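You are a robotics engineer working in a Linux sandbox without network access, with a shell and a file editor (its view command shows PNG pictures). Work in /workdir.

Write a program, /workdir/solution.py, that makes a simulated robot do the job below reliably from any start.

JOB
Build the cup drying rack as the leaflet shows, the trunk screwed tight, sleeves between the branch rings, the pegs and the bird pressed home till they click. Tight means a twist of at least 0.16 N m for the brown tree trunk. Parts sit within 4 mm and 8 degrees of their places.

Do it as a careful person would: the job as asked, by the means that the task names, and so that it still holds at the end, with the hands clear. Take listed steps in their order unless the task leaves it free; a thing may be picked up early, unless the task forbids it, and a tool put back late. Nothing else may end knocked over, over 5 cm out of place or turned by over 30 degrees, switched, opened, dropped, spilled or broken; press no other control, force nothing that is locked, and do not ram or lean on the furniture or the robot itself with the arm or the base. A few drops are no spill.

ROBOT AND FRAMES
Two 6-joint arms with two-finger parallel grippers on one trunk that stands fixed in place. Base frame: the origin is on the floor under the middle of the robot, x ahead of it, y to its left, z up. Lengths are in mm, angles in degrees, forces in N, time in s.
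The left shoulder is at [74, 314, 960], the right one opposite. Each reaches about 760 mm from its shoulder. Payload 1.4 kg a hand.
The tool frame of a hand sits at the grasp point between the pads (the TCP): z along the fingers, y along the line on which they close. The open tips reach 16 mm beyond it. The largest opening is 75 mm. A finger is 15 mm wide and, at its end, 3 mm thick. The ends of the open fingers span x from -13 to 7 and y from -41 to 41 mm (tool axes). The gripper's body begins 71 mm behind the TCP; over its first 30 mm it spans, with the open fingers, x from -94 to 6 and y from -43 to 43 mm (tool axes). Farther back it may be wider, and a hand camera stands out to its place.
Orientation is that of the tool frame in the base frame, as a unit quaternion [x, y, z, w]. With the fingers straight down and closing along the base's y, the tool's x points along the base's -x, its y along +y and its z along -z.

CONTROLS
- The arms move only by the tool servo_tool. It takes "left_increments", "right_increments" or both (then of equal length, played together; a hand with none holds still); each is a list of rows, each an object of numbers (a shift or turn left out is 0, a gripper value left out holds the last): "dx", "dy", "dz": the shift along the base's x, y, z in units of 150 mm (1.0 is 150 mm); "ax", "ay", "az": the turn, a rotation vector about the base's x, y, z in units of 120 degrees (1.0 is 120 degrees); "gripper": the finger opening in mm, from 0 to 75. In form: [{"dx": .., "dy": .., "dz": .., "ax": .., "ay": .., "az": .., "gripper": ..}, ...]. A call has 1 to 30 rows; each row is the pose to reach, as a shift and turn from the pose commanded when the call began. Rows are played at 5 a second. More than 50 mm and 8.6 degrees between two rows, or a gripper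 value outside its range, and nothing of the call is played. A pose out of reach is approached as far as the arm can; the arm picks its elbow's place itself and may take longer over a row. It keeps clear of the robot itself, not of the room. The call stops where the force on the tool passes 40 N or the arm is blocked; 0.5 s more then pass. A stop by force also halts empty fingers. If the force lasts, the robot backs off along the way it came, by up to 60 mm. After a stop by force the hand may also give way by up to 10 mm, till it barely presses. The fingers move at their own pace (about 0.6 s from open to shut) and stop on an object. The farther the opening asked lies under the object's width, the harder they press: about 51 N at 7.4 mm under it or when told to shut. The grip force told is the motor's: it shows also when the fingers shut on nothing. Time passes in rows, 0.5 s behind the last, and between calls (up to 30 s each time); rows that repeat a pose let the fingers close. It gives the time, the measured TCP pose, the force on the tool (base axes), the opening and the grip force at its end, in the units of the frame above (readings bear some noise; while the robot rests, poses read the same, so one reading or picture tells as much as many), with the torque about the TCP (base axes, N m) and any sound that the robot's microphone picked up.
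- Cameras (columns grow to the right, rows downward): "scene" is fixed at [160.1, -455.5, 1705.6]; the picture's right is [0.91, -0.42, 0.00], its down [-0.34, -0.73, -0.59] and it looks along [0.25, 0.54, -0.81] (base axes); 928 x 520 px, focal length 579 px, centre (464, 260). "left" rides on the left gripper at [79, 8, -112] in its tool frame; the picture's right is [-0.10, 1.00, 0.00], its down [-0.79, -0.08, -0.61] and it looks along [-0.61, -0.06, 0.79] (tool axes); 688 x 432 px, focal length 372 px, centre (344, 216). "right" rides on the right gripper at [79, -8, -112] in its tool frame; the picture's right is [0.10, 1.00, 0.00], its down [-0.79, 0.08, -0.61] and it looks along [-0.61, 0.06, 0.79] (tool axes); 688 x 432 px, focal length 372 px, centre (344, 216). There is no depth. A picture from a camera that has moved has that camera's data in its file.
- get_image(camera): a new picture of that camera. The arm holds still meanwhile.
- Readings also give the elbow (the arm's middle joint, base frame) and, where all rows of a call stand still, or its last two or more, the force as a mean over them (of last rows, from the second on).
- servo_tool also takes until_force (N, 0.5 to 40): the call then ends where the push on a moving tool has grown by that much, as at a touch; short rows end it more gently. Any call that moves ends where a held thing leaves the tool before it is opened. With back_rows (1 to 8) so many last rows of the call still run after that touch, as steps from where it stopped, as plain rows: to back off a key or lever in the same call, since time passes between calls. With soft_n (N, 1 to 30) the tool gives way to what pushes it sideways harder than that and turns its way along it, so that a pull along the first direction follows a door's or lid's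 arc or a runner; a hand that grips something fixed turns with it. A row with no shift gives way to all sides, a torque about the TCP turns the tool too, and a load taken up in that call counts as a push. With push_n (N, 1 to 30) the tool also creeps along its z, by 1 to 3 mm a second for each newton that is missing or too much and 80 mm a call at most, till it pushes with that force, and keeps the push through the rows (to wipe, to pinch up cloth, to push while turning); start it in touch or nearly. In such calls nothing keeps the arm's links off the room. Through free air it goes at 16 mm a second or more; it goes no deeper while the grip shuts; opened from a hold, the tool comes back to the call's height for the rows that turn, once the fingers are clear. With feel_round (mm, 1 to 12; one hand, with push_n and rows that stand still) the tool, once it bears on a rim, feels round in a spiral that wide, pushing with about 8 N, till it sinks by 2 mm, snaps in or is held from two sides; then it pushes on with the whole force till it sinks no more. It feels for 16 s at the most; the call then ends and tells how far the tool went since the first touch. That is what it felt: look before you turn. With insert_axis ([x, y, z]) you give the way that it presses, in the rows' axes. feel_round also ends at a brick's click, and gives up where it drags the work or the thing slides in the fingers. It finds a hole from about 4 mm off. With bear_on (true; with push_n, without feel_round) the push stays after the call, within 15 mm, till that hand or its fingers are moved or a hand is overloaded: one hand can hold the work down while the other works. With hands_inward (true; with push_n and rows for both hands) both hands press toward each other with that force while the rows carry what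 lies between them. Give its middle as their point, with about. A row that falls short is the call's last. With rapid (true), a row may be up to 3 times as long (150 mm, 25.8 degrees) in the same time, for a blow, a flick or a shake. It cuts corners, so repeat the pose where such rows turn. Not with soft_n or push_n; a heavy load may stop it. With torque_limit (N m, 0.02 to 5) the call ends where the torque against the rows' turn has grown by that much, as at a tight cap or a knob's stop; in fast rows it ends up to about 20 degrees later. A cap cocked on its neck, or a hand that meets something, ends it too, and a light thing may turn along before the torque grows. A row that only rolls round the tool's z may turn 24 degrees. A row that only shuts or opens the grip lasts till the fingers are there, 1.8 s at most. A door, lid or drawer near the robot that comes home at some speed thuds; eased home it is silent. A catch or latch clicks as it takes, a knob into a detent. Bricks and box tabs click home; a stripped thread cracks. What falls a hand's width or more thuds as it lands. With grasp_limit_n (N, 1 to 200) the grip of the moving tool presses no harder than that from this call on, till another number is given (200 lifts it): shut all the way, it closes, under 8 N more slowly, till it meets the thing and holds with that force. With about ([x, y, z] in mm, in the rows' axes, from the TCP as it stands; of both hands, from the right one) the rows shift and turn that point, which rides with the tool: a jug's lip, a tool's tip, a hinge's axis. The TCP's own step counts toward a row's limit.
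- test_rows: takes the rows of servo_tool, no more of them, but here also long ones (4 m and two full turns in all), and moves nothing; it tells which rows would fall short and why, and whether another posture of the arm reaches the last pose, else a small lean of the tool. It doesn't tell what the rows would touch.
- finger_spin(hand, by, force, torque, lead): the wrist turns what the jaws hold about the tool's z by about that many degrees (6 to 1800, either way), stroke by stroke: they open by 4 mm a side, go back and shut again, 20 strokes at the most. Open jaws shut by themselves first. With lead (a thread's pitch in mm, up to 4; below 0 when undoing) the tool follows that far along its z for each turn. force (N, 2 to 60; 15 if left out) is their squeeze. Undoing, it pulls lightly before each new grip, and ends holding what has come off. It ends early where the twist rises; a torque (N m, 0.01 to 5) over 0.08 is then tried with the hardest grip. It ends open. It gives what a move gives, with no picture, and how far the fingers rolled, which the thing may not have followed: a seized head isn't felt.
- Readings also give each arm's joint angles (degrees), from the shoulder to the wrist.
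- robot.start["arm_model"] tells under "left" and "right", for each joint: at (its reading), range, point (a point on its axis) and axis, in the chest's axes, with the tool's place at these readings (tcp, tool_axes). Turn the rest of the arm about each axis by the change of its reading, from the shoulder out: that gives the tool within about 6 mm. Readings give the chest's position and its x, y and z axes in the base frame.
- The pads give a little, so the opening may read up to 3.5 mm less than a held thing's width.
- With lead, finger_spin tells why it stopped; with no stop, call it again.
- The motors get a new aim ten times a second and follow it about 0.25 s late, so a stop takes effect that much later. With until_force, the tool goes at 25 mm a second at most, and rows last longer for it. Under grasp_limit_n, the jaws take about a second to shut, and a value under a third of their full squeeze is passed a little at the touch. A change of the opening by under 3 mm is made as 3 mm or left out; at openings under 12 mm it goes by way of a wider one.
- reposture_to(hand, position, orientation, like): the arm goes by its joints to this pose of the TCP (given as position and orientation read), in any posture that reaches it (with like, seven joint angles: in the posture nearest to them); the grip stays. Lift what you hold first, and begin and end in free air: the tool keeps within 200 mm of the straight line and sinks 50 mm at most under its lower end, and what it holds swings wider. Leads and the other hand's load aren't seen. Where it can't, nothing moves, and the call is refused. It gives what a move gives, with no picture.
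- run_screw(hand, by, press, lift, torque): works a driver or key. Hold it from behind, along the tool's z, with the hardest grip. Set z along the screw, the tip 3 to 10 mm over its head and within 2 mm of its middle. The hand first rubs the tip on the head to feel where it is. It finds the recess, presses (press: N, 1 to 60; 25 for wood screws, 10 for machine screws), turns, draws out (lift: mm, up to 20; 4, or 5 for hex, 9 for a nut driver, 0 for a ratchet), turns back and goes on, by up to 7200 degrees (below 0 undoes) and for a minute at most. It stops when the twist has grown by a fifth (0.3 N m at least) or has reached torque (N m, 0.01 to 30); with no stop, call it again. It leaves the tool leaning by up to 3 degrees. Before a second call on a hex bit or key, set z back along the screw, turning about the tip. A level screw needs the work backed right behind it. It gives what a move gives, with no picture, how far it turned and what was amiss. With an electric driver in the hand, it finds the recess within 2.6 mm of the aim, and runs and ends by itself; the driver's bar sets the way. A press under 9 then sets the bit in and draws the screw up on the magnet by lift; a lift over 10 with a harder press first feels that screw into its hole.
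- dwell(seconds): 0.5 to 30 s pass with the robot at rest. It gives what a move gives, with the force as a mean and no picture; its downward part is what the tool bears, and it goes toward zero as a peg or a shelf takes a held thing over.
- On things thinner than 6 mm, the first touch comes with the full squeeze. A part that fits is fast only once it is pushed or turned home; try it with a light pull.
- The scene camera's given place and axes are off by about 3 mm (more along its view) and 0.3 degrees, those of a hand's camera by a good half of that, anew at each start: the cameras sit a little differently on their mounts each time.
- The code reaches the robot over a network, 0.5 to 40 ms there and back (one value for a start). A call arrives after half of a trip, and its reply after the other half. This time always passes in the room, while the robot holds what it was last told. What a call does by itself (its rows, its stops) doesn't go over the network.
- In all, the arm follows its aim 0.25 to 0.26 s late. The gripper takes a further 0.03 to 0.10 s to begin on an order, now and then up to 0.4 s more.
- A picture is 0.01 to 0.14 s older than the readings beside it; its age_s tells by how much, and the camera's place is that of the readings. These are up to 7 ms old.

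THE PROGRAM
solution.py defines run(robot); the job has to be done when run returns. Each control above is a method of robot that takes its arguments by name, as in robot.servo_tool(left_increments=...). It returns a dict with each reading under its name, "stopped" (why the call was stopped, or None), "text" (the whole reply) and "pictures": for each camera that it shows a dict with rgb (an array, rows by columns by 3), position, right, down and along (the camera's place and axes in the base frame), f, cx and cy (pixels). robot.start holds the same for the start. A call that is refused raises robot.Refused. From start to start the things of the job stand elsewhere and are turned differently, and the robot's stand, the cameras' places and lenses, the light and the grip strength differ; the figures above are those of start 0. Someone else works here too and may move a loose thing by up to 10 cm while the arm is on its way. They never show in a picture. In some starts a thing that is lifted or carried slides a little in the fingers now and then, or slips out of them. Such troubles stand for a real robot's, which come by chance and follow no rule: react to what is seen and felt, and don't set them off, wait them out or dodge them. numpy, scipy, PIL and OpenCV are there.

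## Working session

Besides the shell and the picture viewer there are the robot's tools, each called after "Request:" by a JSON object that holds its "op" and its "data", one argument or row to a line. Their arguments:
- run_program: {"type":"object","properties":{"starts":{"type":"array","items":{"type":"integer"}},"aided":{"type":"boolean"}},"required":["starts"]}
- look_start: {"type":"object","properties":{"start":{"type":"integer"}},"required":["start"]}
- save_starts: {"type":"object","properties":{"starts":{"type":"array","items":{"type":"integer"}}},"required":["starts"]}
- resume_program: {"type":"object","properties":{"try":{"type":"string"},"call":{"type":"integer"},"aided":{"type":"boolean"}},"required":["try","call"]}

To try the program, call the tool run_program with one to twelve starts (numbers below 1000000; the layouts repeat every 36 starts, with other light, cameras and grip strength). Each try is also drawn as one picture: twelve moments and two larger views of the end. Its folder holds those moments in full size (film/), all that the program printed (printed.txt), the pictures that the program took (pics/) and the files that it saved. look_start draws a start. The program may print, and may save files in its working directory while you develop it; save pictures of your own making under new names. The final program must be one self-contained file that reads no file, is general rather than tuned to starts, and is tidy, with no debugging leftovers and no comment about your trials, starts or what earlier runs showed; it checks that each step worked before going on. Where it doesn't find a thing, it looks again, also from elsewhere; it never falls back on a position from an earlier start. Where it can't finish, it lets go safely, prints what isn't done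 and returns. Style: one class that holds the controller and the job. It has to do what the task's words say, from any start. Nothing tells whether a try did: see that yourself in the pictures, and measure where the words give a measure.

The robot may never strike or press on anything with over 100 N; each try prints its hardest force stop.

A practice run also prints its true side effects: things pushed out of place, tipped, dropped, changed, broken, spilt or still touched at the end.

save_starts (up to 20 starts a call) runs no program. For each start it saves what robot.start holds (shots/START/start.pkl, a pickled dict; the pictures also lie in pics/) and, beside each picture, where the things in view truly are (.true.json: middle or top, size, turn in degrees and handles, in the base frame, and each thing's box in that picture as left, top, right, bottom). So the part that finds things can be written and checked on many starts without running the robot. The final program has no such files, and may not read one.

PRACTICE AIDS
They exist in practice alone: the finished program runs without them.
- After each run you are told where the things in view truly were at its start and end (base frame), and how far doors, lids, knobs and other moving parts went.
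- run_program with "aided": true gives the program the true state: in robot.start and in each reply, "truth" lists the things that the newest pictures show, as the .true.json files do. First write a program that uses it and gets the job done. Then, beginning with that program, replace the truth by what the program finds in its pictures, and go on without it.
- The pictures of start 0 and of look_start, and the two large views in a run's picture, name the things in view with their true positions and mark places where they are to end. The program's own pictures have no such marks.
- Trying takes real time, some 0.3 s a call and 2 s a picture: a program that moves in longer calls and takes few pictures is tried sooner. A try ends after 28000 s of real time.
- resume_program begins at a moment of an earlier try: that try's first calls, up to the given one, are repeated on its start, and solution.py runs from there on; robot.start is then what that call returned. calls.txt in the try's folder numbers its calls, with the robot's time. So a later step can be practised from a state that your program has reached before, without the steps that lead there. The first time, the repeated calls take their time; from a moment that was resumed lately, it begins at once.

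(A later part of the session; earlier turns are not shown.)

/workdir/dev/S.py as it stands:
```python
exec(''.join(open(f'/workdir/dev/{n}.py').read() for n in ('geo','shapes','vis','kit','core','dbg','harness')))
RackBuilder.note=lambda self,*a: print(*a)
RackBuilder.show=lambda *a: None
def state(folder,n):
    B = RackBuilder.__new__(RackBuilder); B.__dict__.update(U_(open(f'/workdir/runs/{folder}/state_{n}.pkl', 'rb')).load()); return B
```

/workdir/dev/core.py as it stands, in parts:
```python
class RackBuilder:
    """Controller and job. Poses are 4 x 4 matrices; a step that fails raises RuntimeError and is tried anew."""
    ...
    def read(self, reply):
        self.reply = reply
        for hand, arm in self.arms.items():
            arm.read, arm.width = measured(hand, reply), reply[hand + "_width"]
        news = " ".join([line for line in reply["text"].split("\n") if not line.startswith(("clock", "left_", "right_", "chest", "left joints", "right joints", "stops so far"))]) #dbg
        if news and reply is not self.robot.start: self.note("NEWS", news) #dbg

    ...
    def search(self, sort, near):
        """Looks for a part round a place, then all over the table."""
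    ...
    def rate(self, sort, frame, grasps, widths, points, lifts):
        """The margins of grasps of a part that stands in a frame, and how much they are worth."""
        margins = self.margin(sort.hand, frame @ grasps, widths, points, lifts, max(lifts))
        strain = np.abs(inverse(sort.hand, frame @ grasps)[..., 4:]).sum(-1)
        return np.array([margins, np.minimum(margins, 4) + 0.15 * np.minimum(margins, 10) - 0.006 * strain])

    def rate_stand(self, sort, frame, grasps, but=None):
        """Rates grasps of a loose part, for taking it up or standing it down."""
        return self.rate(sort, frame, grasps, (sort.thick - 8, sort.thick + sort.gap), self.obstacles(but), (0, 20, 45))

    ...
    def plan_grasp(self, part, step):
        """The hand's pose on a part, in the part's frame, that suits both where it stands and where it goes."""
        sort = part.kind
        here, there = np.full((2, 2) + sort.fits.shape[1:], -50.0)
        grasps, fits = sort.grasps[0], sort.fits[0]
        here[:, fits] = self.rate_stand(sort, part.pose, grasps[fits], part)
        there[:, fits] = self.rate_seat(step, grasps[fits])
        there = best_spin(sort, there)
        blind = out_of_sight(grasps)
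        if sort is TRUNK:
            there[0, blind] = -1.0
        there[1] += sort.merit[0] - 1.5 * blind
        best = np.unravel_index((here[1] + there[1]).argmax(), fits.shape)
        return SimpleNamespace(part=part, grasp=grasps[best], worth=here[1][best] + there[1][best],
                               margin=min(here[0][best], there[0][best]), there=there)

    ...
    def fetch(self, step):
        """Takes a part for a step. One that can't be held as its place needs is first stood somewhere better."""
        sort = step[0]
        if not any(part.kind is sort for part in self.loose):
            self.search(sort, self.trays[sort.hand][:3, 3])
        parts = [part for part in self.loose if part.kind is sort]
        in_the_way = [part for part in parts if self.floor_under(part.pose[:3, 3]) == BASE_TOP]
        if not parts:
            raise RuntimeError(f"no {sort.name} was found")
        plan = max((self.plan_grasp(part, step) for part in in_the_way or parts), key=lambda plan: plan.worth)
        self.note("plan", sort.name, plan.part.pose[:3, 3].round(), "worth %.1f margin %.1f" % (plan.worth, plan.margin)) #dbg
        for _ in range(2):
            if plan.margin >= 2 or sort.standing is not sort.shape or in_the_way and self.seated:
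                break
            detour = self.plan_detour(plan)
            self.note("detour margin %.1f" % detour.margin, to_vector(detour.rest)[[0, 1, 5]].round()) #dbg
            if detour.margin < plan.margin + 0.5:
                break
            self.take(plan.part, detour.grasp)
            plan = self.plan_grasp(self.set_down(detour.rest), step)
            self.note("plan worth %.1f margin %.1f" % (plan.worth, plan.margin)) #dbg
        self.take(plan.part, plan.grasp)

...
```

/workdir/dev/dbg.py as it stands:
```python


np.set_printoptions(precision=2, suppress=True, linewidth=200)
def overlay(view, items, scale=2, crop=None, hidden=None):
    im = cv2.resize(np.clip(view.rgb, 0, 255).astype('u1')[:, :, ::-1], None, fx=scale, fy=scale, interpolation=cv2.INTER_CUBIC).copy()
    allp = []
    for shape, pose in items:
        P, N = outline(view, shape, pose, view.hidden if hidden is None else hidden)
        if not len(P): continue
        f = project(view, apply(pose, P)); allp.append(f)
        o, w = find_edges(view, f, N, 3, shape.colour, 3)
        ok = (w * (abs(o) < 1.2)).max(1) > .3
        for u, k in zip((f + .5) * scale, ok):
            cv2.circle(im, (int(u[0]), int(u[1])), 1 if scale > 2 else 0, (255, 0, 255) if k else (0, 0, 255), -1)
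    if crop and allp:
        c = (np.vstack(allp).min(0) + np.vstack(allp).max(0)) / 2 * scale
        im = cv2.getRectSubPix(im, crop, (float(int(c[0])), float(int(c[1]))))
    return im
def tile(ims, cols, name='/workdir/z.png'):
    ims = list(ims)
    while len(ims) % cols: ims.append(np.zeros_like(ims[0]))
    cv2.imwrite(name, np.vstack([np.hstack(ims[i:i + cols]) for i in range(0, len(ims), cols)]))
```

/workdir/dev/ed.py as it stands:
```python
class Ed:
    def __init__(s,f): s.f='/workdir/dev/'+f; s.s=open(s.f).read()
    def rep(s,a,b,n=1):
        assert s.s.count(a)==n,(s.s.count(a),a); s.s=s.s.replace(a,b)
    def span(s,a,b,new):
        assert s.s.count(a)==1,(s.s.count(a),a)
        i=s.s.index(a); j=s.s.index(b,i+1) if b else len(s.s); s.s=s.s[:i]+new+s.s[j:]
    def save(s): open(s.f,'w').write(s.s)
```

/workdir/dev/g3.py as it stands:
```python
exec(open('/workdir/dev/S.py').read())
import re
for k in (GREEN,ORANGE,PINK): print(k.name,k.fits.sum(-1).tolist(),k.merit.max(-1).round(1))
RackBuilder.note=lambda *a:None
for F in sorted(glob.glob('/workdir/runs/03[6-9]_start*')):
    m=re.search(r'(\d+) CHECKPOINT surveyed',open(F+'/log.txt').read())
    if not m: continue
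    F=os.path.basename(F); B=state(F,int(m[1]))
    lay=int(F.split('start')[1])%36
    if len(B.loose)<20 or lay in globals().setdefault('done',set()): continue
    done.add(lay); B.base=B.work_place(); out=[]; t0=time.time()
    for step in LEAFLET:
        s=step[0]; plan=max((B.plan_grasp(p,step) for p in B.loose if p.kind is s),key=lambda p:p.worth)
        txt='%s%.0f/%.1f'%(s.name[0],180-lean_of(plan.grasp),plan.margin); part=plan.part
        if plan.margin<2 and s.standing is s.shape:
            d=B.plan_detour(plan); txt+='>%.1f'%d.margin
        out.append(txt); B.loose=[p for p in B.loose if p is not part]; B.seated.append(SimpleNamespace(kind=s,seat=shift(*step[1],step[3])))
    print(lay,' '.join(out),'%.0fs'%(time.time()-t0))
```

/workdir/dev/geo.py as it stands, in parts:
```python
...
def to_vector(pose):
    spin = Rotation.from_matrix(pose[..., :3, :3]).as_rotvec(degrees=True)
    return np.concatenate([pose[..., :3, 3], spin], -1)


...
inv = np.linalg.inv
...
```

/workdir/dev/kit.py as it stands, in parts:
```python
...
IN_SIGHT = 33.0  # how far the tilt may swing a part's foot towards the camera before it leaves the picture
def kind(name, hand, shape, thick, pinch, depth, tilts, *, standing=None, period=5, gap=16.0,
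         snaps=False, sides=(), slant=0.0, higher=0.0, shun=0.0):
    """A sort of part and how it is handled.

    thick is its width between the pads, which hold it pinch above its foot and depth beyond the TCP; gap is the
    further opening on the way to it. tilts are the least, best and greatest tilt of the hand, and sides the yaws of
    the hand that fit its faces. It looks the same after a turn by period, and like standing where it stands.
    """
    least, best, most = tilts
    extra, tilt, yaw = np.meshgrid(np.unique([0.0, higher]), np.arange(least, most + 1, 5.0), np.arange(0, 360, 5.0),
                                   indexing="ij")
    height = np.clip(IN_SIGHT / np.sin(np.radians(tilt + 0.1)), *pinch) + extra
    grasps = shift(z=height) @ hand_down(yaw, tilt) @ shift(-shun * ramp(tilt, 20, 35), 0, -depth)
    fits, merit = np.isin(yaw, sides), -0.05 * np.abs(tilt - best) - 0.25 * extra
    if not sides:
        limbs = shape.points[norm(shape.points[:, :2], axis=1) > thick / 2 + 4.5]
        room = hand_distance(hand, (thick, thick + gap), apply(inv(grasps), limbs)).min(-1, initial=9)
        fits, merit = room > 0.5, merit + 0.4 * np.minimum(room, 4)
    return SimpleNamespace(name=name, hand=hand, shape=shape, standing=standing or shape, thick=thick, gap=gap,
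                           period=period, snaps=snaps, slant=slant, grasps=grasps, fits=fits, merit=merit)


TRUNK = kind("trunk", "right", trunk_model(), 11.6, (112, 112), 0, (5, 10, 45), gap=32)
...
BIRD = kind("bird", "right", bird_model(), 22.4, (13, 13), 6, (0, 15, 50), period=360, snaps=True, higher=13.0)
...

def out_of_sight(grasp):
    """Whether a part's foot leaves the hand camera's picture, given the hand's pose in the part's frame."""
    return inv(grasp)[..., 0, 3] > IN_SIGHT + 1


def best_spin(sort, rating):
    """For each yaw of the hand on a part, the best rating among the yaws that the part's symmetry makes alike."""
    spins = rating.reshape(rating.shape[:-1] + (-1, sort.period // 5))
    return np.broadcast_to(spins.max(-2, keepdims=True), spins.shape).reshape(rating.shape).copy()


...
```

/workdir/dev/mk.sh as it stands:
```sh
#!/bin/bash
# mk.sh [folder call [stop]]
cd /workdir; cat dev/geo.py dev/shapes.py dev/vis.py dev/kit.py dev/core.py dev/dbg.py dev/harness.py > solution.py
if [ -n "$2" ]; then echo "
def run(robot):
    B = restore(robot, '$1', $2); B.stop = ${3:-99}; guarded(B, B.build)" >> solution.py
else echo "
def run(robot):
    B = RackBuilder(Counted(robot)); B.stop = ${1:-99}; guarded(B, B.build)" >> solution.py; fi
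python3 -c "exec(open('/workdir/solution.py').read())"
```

```bash
cd /workdir; for s in 40 43 45 48 49 50 52 55 57 62 64 38; do echo -n "$s: "; grep -E "take trunk|IN trunk|take bird|IN bird" runs/039_start$s/log.txt | sed -E 's/ +[0-9]+ +//; s/\[[^]]*\]//g; s/^ *[0-9]+ +//' | tr '\n' ';' | cut -c1-220; echo; done; cat > dev/g4.py <<'E'
exec(open('/workdir/dev/S.py').read())
import re
RackBuilder.note=lambda *a:None
F='039_start52'; n=int(re.search(r'(\d+) CHECKPOINT step 19',open('/workdir/runs/'+F+'/log.txt').read())[1]); B=state(F,n); p=B.loose[0]
print(to_vector(inv(B.trays['right'])@p.pose).round(1),to_vector(p.pose).round())
r=B.rate_stand(BIRD,p.pose,BIRD.grasps,p)[0]
for h in (0,1):
  for t in (0,2,4,6,8): print(h,t*5,' '.join(('%2d'%min(9,max(-1,v)) if f else ' .') for v,f in zip(r[h,t,::2],BIRD.fits[h,t,::2])))
E
python3 dev/g4.py
```

```text
40: take trunk  tilt 15 z 112 ;IN trunk attempt 0 bias ;take bird  tilt 10 z 19 ;IN bird attempt 0 bias ;

43: take trunk  tilt 15 z 112 ;take trunk  tilt 20 z 112 ;IN trunk attempt 1 bias ;take bird  tilt 0 z 19 ;take bird  tilt 25 z 18 ;IN bird attempt 0 bias ;

45: take trunk  tilt 15 z 112 ;take trunk  tilt 30 z 112 ;IN trunk attempt 0 bias ;take bird  tiltz 32 ;take bird  tiltz 32 ;take bird  tiltz 32 ;take bird  tiltz 32 ;take bird  tiltz 18 ;

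48: take trunk  tilt 35 z 112 ;take trunk  tilt 25 z 112 ;IN trunk attempt 0 bias ;take bird  tiltz 18 ;IN bird attemptbias ;

49: take trunk  tilt 30 z 112 ;take trunk  tilt 15 z 112 ;IN trunk attempt 0 bias ;take bird  tilt 25 z 18 ;IN bird attempt 0 bias ;

50: take trunk  tilt 20 z 112 ;take trunk  tilt 30 z 112 ;IN trunk attempt 0 bias ;

52: take trunk  tilt 15 z 112 ;IN trunk attempt 0 bias ;take bird  tilt 10 z 19 ;take bird  tilt 10 z 19 ;

55: take trunk  tilt 35 z 112 ;take trunk  tilt 30 z 112 ;IN trunk attempt 1 bias ;

57: take trunk  tilt 30 z 112 ;take trunk  tilt 25 z 112 ;IN trunk attempt 0 bias ;

62: take trunk  tilt 15 z 112 ;IN trunk attempt 0 bias ;take bird  tiltz 19 ;IN bird attemptbias ;

64: take trunk  tilt 25 z 112 ;take trunk  tilt 30 z 112 ;IN trunk attempt 1 bias ;take bird  tiltz 18 ;IN bird attemptbias ;IN bird attemptbias ;

38: take trunk  tilt 20 z 112 ;take trunk  tilt 10 z 112 ;IN trunk attempt 0 bias ;take bird  tilt 10 z 19 ;IN bird attemptbias ;

[-131.3  -31.5  749.1    0.     0.    91.3] [ 266. -413.  749.    0.    0.   88.]
0 0  0  0 -1  .  .  .  .  .  .  .  .  .  .  0  0  0  0  0  0  0  0  0  0  0  .  .  .  .  .  .  .  .  .  .  0  0
0 10  0 -1 -1  .  .  .  .  .  .  .  .  .  .  .  0  0  0  0  0  0  0  0  0  .  .  .  .  .  .  .  .  .  .  .  0  0
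0 20 -1 -1 -1  .  .  .  .  .  .  .  .  .  .  .  0  0  0  0  0  0  0  0  .  .  .  .  .  .  .  .  .  .  .  0  0  0
0 30 -1 -1 -1 -1  .  .  .  .  .  .  .  .  .  .  .  .  0  0  0  0  0  .  .  .  .  .  .  .  .  .  .  .  .  0  0 -1
0 40 -1 -1 -1 -1 -1  .  .  .  .  .  .  .  .  .  .  .  0  0  0  0  0  .  .  .  .  .  .  .  .  .  .  . -1  0  0 -1
1 0  3  0 -1 -1  .  .  .  .  .  .  .  .  .  0  3  3  3  3  3  3  3  3  3  3  .  .  .  .  .  .  .  .  3  3  3  3
1 10  1 -1 -1 -1  .  .  .  .  .  .  .  .  .  2  2  2  2  2  2  2  2  2  2  1  .  .  .  .  .  .  .  .  2  2  2  2
1 20 -1 -1 -1 -1 -1  .  .  .  .  .  .  . -1  0  2  1  1  2  1  2  1  1 -1 -1  .  .  .  .  .  .  .  .  1  2  1  2
1 30 -1 -1 -1 -1 -1  .  .  .  .  .  .  . -1 -1  0  1  2  1  2  1  1  1 -1 -1  .  .  .  .  .  .  .  . -1  1  2 -1
1 40 -1 -1 -1 -1 -1  .  .  .  .  .  .  .  . -1 -1  0  1  2  1  2  1  0 -1  .  .  .  .  .  .  .  .  . -1  2  0 -1
```

```bash
cd /workdir/dev; cat > /tmp/p.py <<'E'
exec(open('ed.py').read())
e=Ed('kit.py')
e.rep("-0.05 * np.abs(tilt - best) - 0.25 * extra","-0.04 * np.abs(tilt - best) - 0.001 * (tilt - best) ** 2 - 0.12 * extra")
e.span('def out_of_sight','def best_spin','')
e.rep('''    return SimpleNamespace(name=name, hand=hand, shape=shape, standing''','''    blind = inv(grasps)[..., 0, 3] - IN_SIGHT - 1
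    return SimpleNamespace(name=name, hand=hand, shape=shape, standing''')
e.rep("grasps=grasps, fits=fits, merit=merit)","grasps=grasps, fits=fits, merit=merit, blind=blind)")
e.save()
e=Ed('core.py')
e.span('''        blind = out_of_sight(grasps)''','''        best = np.unravel_index((here[1] + there[1])''','''        blind = sort.blind[0]
        if sort is TRUNK:
            there[0] = np.where(blind > 0, np.minimum(there[0], 2 - blind / 8), there[0])
        there[1] += sort.merit[0] - (blind > 0) * (1.2 + blind / 30)
''')
e.rep('''        return np.array([margins, np.minimum(margins, 4) + 0.15 * np.minimum(margins, 10) - 0.006 * strain])''',
'''        worth = 2 * np.minimum(margins, 1.5) + np.minimum(margins, 4) + 0.15 * np.minimum(margins, 10)
        return np.array([margins, worth - 0.006 * strain])''')
e.rep("if detour.margin < plan.margin + 0.5:","if detour.margin < plan.margin + 0.8:")
e.save()
E
python3 /tmp/p.py && ./mk.sh && python3 g3.py | tail -16 | sed -E 's/ y[0-9]+\/[0-9.]+//g; s/ h10\/4.1//g'
```

```text
11 t35/-1.8>3.7 t25/10.3 t25/11.7 t25/10.2 t25/9.9 h5/9.8 h15/11.4 g25/7.1 s25/6.4 o25/8.5 s25/6.4 p25/5.9 b25/2.2 18s
14 t25/0.3>0.3 t20/12.4 t20/13.6 t20/13.9 t20/8.6 h5/13.0 h25/12.6 g35/9.2 s30/4.8 o35/9.2 s30/4.8 p30/4.7 b45/2.3 19s
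16 t15/10.7 t25/12.4 t20/13.9 t20/13.9 t20/13.9 h10/5.3 h10/14.0 g15/9.2 s15/6.5 o15/9.2 s15/6.5 p15/6.4 b10/0.0>3.1 21s
19 t30/-0.7>-0.7 t30/12.1 t30/11.4 t35/14.7 t35/11.5 h5/9.9 h25/8.8 g35/9.2 s35/6.4 o35/9.2 s35/6.4 p35/6.4 b40/0.0>2.7 15s
2 t20/1.5>10.9 t30/11.1 t20/8.6 t25/13.7 t30/13.8 h10/5.3 h10/16.0 g15/8.6 s15/6.4 o15/8.6 s15/6.4 p15/6.4 b15/1.9>3.2 18s
4 t15/12.0 t20/13.3 t20/13.9 t20/13.9 t20/14.2 h5/10.0 h10/14.2 g20/9.2 s15/5.7 o20/9.2 s15/5.7 p15/5.9 b15/2.4 22s
5 t15/4.2 t20/16.7 t20/13.9 t20/13.9 t20/14.4 h5/13.0 h15/9.8 g25/8.6 s25/6.4 o25/8.6 s25/6.4 p25/5.9 b25/2.2 22s
7 t20/1.5>1.5 t20/14.5 t20/13.9 t20/13.9 t20/14.4 h5/13.3 h15/10.7 g25/7.8 s25/6.4 o25/7.8 s25/1.9>2.3 p25/5.9 b45/-1.1>2.8 23s
6 t15/6.6 t20/16.2 t20/13.9 t20/13.9 t20/14.4 h5/12.8 h10/8.8 g25/9.2 s25/6.4 o25/9.2 s25/6.4 p20/4.2 b20/2.3 21s
8 t20/1.5>9.1 t20/13.4 t20/13.9 t20/13.9 t20/14.3 h5/11.6 h10/11.7 g20/6.9 s20/6.3 o20/6.9 s20/6.3 p20/6.0 b20/2.1 21s
9 t25/0.3>0.3 t20/17.6 t20/14.0 t20/13.9 t20/14.4 h5/11.7 h25/12.6 g35/9.2 s30/4.6 o35/9.2 s30/4.6 p30/4.5 b45/-2.5>2.7 23s
12 t35/-1.8>0.3 t25/11.2 t25/13.7 t25/13.7 t30/13.8 h5/11.9 h20/12.2 g30/9.2 s30/6.4 o30/9.2 s30/6.4 p30/6.0 b40/2.7 17s
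13 t30/-0.7>5.8 t30/10.7 t30/9.7 t30/9.5 t35/13.9 h5/8.8 h15/12.8 g25/9.1 s25/6.4 o25/9.1 s25/6.4 p25/5.9 b30/2.8 15s
21 t30/-0.7>0.3 t25/10.6 t25/10.7 t30/13.8 t30/13.8 h5/11.4 h20/11.7 g30/9.2 s30/6.4 o30/9.2 s30/6.4 p30/6.0 b30/1.5>2.8 19s
26 t15/9.6 t20/14.6 t20/13.9 t20/13.9 t20/14.4 h5/10.3 h10/12.2 g20/7.4 s20/6.4 o20/7.4 s20/6.4 p20/6.0 b15/1.9>2.5 23s
28 t30/-0.7>-0.7 t20/10.6 t20/13.0 t20/13.8 t25/12.9 h5/13.7 h25/11.8 g35/9.2 s35/6.4 o35/9.2 s35/6.4 p35/6.4 b45/2.9 19s
```

```bash
cd /workdir/dev; ./mk.sh 2
```

```text
(no output)
```

Request:
{"op": "run_program", "data": {
  "starts": [50,38],
  "aided": true
}}

```text
start 50: the program ran to its end; ended at 429 s after 190 calls; force stops 0; side effects: none; picture: runs/040_start50/film.png
truly, at the start (base frame, mm): green rack base middle [459.0, 124.0, 763.0], turned 105.0 degrees; white plate hoop middle [406.0, 460.0, 784.0], turned -90.0 degrees; white plate hoop middle [406.0, 420.0, 784.0], turned -90.0 degrees; white plate hoop middle [406.0, 380.0, 784.0], turned -90.0 degrees; white plate hoop middle [406.0, 340.0, 784.0], turned -90.0 degrees; blue spoon holder middle [367.0, -96.0, 775.0], turned 89.0 degrees; large green branch ring middle [562.0, -115.0, 762.0], turned 89.0 degrees; brown trunk sleeve middle [412.0, -202.0, 759.0], turned 89.0 degrees; medium orange branch ring middle [460.0, -108.0, 762.0], turned 89.0 degrees; brown trunk sleeve middle [411.0, -257.0, 759.0], turned 89.0 degrees; small pink branch ring middle [477.0, -209.0, 762.0], turned -144.0 degrees; short yellow peg middle [526.0, 475.0, 780.0], turned 90.0 degrees; short yellow peg middle [526.0, 425.0, 780.0], turned 90.0 degrees; short yellow peg middle [526.0, 375.0, 780.0], turned 90.0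 degrees; short yellow peg middle [526.0, 325.0, 780.0], turned 90.0 degrees; tall teal peg middle [576.0, 475.0, 803.0], turned 90.0 degrees
truly, at the end (base frame, mm): green rack base middle [407.0, 123.0, 763.0], turned 56.0 degrees; white plate hoop middle [406.0, 460.0, 784.0], turned -90.0 degrees; white plate hoop middle [406.0, 420.0, 784.0], turned -90.0 degrees; white plate hoop middle [406.0, 380.0, 784.0], turned -90.0 degrees; white plate hoop middle [406.0, 340.0, 784.0], turned -90.0 degrees; blue spoon holder middle [367.0, -96.0, 775.0], turned 89.0 degrees; large green branch ring middle [561.0, -115.0, 762.0], turned 89.0 degrees; brown trunk sleeve middle [412.0, -202.0, 759.0], turned 89.0 degrees; medium orange branch ring middle [460.0, -108.0, 762.0], turned 89.0 degrees; brown trunk sleeve middle [411.0, -257.0, 759.0], turned 89.0 degrees; small pink branch ring middle [477.0, -209.0, 762.0], turned -144.0 degrees; short yellow peg middle [526.0, 475.0, 780.0], turned 90.0 degrees; short yellow peg middle [526.0, 425.0, 780.0], turned 90.0 degrees; short yellow peg middle [496.0, 147.0, 784.0], turned 60.0 degrees; short yellow peg middle [526.0, 325.0, 780.0], turned 90.0 degrees; tall teal peg middle [576.0, 475.0, 803.0], turned 90.0 degrees
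[]
seated 2 calls 190 real 385

start 38: the program ran to its end; ended at 457 s after 212 calls; force stops 0; side effects: none; picture: runs/040_start38/film.png
truly, at the start (base frame, mm): green rack base middle [440.0, -49.0, 763.0], turned -179.0 degrees; white plate hoop middle [406.0, 260.0, 784.0], turned -90.0 degrees; white plate hoop middle [406.0, 220.0, 784.0], turned -90.0 degrees; white plate hoop middle [406.0, 180.0, 784.0], turned -90.0 degrees; white plate hoop middle [406.0, 140.0, 784.0], turned -90.0 degrees; blue spoon holder middle [342.0, -283.0, 775.0], turned 89.0 degrees; large green branch ring middle [537.0, -301.0, 762.0], turned 89.0 degrees; brown trunk sleeve middle [374.0, -381.0, 759.0], turned -86.0 degrees; medium orange branch ring middle [435.0, -295.0, 762.0], turned 89.0 degrees; brown trunk sleeve middle [386.0, -444.0, 759.0], turned 89.0 degrees; small pink branch ring middle [462.0, -404.0, 762.0], turned -176.0 degrees; short yellow peg middle [526.0, 275.0, 780.0], turned 90.0 degrees; short yellow peg middle [526.0, 225.0, 780.0], turned 90.0 degrees; short yellow peg middle [526.0, 175.0, 780.0], turned 90.0 degrees; short yellow peg middle [526.0, 125.0, 780.0], turned 90.0 degrees; tall teal peg middle [576.0, 275.0, 803.0], turned 90.0 degrees
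truly, at the end (base frame, mm): green rack base middle [359.0, -73.0, 763.0], turned 39.0 degrees; white plate hoop middle [406.0, 260.0, 784.0], turned -90.0 degrees; white plate hoop middle [406.0, 220.0, 784.0], turned -90.0 degrees; white plate hoop middle [406.0, 180.0, 784.0], turned -90.0 degrees; white plate hoop middle [406.0, 140.0, 784.0], turned -90.0 degrees; blue spoon holder middle [342.0, -283.0, 775.0], turned 89.0 degrees; large green branch ring middle [537.0, -301.0, 762.0], turned 89.0 degrees; brown trunk sleeve middle [374.0, -381.0, 759.0], turned -86.0 degrees; medium orange branch ring middle [435.0, -295.0, 762.0], turned 89.0 degrees; brown trunk sleeve middle [386.0, -444.0, 759.0], turned 89.0 degrees; small pink branch ring middle [462.0, -404.0, 762.0], turned -176.0 degrees; short yellow peg middle [526.0, 275.0, 780.0], turned 90.0 degrees; short yellow peg middle [526.0, 225.0, 780.0], turned 90.0 degrees; short yellow peg middle [526.0, 175.0, 780.0], turned 90.0 degrees; short yellow peg middle [452.0, -76.0, 784.0], turned 67.0 degrees; tall teal peg middle [576.0, 275.0, 803.0], turned 90.0 degrees
[]
seated 2 calls 212 real 404
```

```bash
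cd /workdir; for s in 50 38; do sed -n '/IN trunk/,/step 1 t.*/p;' runs/040_start$s/log.txt | head -4 | cut -c1-150; sed -n '/ screw /,/plan yellow/p' runs/040_start$s/log.txt | cut -c1-150; done
```

```text
  65   IN trunk attempt 0 bias [  1.2  -0.2 -11. ] True
  70   CHECK trunk 0.98/229 [-0.5  0.   0.5] lean 0.9 yaw 0.1 click False base 1.00/189 by [ 1.4 -0.9  0.3 -0.  -0.  -0. ]
  70 CHECKPOINT step 1 t=143
  70 screw 40.0 110.0 7.9569138600323015
  72   trunk 0.96 [12.  36.1  6.2] yaw 59.9 base 1.00/149 by [ 0.6  1.3  0.4 -0.   0.   0.1]
  79   trunk 0.91 [12.8 35.2  5.4] yaw 60.1 base 1.00/51 by [-0.3 -0.1 -0.1 -0.   0.   0.2]
  82     twist 0.05 w 10.6 idle 0.05 [-2.0, -6.4, 0.6]
  84   trunk 0.86 [13.1 35.7  4.7] yaw 60.1 base 1.00/54 by [-0.3  0.1 -0.1 -0.   0.  -0.1]
  87     twist 0.01 w 10.6 idle 0.05 [-4.7, -12.3, -1.6]
  89   trunk 0.86 [13.1 35.7  4.2] yaw 60.0 base 1.00/54 by [ 0.5  0.1 -0.1 -0.   0.  -0.1]
  92     twist 0.01 w 10.6 idle 0.05 [-3.4, -9.7, 0.1]
  94   trunk 0.93 [13.1 35.7  3.7] yaw 59.9 base 1.00/54 by [ 0.6  0.8 -0.1 -0.  -0.  -0.1]
  97     twist 0.01 w 10.6 idle 0.05 [-4.4, -11.8, 0.9]
  99   trunk 0.89 [13.1 35.8  3.4] yaw 59.7 base 1.00/54 by [ 0.4 -0.5 -0.1 -0.  -0.  -0.2]
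 102     twist 0.02 w 10.6 idle 0.05 [-3.1, -7.8, -0.3]
 104   trunk 0.91 [13.2 35.7  3.1] yaw 59.7 base 1.00/57 by [ 0.1  0.3 -0.  -0.  -0.  -0. ]
 107     twist 0.02 w 10.6 idle 0.05 [-4.6, -12.0, -0.5]
 109   trunk 0.87 [13.1 35.6  2.8] yaw 59.5 base 1.00/53 by [ 0.2 -0.7 -0.1 -0.  -0.  -0.2]
 112     twist 0.08 w 10.6 idle 0.05 [5.7, 6.8, 0.0]
 113     twist 0.04 w 10.6 idle 0.05 [-3.6, -7.1, -0.4]
 114     twist 0.06 w 10.6 idle 0.05 [-3.2, -10.9, 0.4]
 116   trunk 0.85 [13.2 35.7  2.4] yaw 59.5 base 1.00/64 by [ 0.2  0.2  0.1  0.  -0.   0. ]
 119     twist 0.04 w 10.6 idle 0.05 [5.8, 6.2, 1.3]
 120     twist 0.03 w 10.6 idle 0.05 [-3.5, -8.0, 0.5]
 121     twist 0.06 w 10.6 idle 0.05 [-4.2, -8.4, -0.7]
 123   trunk 0.86 [13.4 36.   1.8] yaw 59.2 base 1.00/66 by [ 0.5 -0.7  0.   0.  -0.  -0.3]
 126     twist 0.07 w 10.6 idle 0.05 [4.7, 4.3, 2.4]
 127     twist 0.08 w 10.6 idle 0.05 [-4.4, -9.7, 0.1]
 128     twist 0.04 w 10.6 idle 0.05 [-4.3, -10.8, -0.2]
 130   trunk 0.88 [13.5 35.9  1.5] yaw 59.1 base 1.00/63 by [-0.4 -0.1 -0.1  0.   0.  -0.1]
 133     twist 0.06 w 10.3 idle 0.05 [5.2, 5.3, 1.2]
 134     twist 0.02 w 10.6 idle 0.05 [-4.1, -6.8, 0.4]
 135     twist 0.06 w 10.3 idle 0.05 [-4.0, -11.7, 0.3]
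 137   trunk 0.89 [13.5 35.9  1.1] yaw 58.9 base 1.00/64 by [ 0.7 -0.6 -0.1  0.  -0.  -0.2]
 140     twist 0.05 w 10.6 idle 0.05 [4.6, 4.9, 1.3]
 141     twist 0.05 w 10.6 idle 0.05 [-3.9, -8.4, 0.4]
 142     twist 0.03 w 10.6 idle 0.05 [-4.5, -11.5, 0.3]
 144   trunk 0.87 [13.4 36.1  0.7] yaw 59.1 base 1.00/69 by [ 0.6  0.2  0.1  0.  -0.   0.1]
 147     twist 0.06 w 10.6 idle 0.05 [5.4, 5.3, 0.5]
 148     twist 0.04 w 10.6 idle 0.05 [-4.1, -8.8, -0.4]
 149     twist 0.04 w 10.6 idle 0.05 [-3.8, -11.2, 0.6]
 151   trunk 0.85 [13.5 35.9  0.4] yaw 58.7 base 1.00/65 by [-0.  -0.7 -0.1  0.   0.  -0.4]
 154     twist 0.04 w 10.6 idle 0.05 [5.9, 7.1, 0.5]
 155     twist 0.33 w 10.6 idle 0.05 [-3.0, -6.9, 1.4]
 156     twist 0.31 w 9.9 idle 0.05 [-4.3, -10.8, 0.7]
 163 search base 1.00 401 [402.16 126.24 766.84   0.13  -0.14  56.58]
 163 gap 18.114571731113415
 163 base off [-10.16  -6.24   0.  ] 0.02633212864611778
 163 CHECKPOINT step 1 t=341
 163 plan yellow peg [519. 381. 749.] worth 18.5 margin 11.1
  85   IN trunk attempt 0 bias [  0.3   0.  -11.5] True
  90   CHECK trunk 0.94/126 [0.1 0.  0.4] lean 0.7 yaw 0.5 click False base 1.00/208 by [ 0.7 -0.2 -0.2  0.   0.1  0.1]
  90 CHECKPOINT step 1 t=169
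  90 screw 25.0 104.0 14.81892837035494
  92   trunk 0.98 [12.6 35.8  5.8] yaw 39.0 base 1.00/193 by [ 1.   1.8  0.1  0.   0.  -0.1]
  99   trunk 0.88 [13.7 35.3  5.5] yaw 39.2 base 1.00/106 by [-1.7 -1.8 -0.2 -0.   0.   0.2]
 102     twist 0.02 w 10.5 idle 0.09 [-3.7, -4.8, -0.3]
 104   trunk 0.90 [13.6 35.5  5.2] yaw 39.2 base 1.00/112 by [ 0.3 -0.4 -0.1  0.   0.   0. ]
 107     twist -0.01 w 10.5 idle 0.09 [-4.3, -4.9, 0.2]
 109   trunk 0.90 [13.5 35.4  4.8] yaw 39.1 base 1.00/112 by [ 0.   0.5 -0.2  0.   0.  -0.1]
 112     twist 0.02 w 10.5 idle 0.09 [-5.1, -6.5, -0.4]
 114   trunk 0.89 [13.5 35.6  4.5] yaw 39.2 base 1.00/117 by [ 0.3 -0.  -0.1  0.  -0.   0.1]
 117     twist -0.01 w 10.7 idle 0.09 [-4.3, -5.1, 0.5]
 119   trunk 0.89 [13.5 35.7  4. ] yaw 39.2 base 1.00/111 by [ 0.4 -0.2 -0.   0.  -0.  -0. ]
 122     twist -0.01 w 10.5 idle 0.09 [-3.0, -5.0, -2.0]
 124   trunk 0.89 [13.5 35.7  3.7] yaw 39.1 base 1.00/115 by [ 0.   0.3 -0.   0.  -0.  -0.1]
 127     twist 0.00 w 10.5 idle 0.09 [-2.1, -3.8, -0.3]
 129   trunk 0.90 [13.5 35.5  3.4] yaw 38.9 base 1.00/115 by [-0.3 -0.  -0.1  0.   0.  -0.1]
 132     twist 0.03 w 10.5 idle 0.09 [-3.6, -5.6, -0.7]
 134   trunk 0.89 [13.3 35.5  3. ] yaw 39.0 base 1.00/118 by [ 0.6  0.3 -0.   0.  -0.   0.1]
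 137     twist 0.00 w 10.5 idle 0.09 [-2.8, -5.7, -0.7]
 139   trunk 0.89 [13.4 35.6  2.6] yaw 38.7 base 1.00/120 by [ 0.5  0.8 -0.   0.  -0.  -0.3]
 142     twist 0.04 w 10.7 idle 0.09 [3.2, 1.0, 2.3]
 143     twist 0.04 w 10.7 idle 0.09 [-3.9, -3.7, 1.0]
 144     twist 0.00 w 10.7 idle 0.09 [-3.3, -5.5, 0.1]
 146   trunk 0.90 [13.5 35.7  2.3] yaw 38.6 base 1.00/116 by [-0.1 -0.1 -0.   0.  -0.  -0.1]
 149     twist 0.03 w 10.5 idle 0.09 [3.8, 2.3, 1.7]
 150     twist 0.03 w 10.5 idle 0.09 [-2.4, -3.9, 1.0]
 151     twist 0.05 w 10.5 idle 0.09 [-3.9, -4.0, 0.5]
 153   trunk 0.90 [13.5 35.6  1.9] yaw 38.5 base 1.00/119 by [-0.   0.  -0.1 -0.   0.  -0.1]
 156     twist 0.02 w 10.5 idle 0.09 [3.2, 1.6, 1.5]
 157     twist 0.00 w 10.5 idle 0.09 [-2.0, -3.4, -0.4]
 158     twist 0.01 w 10.5 idle 0.09 [-2.6, -3.9, 0.0]
 160   trunk 0.87 [13.4 35.4  1.6] yaw 38.4 base 1.00/117 by [-0.   0.3  0.   0.   0.  -0.1]
 163     twist 0.03 w 10.5 idle 0.09 [3.9, 2.5, 1.4]
 164     twist 0.02 w 10.5 idle 0.09 [-2.7, -5.8, 0.2]
 165     twist 0.03 w 10.5 idle 0.09 [-4.0, -5.3, 0.0]
 167   trunk 0.90 [13.4 35.7  1.2] yaw 38.5 base 1.00/122 by [ 0.3 -0.2 -0.  -0.  -0.   0.1]
 170     twist 0.03 w 10.5 idle 0.09 [3.1, 1.6, 1.5]
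 171     twist 0.36 w 10.5 idle 0.09 [-3.1, -6.3, -0.1]
 172     twist 0.27 w 10.5 idle 0.09 [-3.8, -5.4, 0.8]
 178 search base 1.00 355 [368.2  -80.59 765.45   0.17   0.29  37.55]
 178 gap 10.768132123655505
 178 base off [ 1.8  -1.41  0.  ] -0.466119483099078
 178 CHECKPOINT step 1 t=354
 178 plan yellow peg [540. 119. 749.] worth 18.5 margin 10.7
```

```bash
cd /workdir/dev; ./mk.sh
```

```text
(no output)
```

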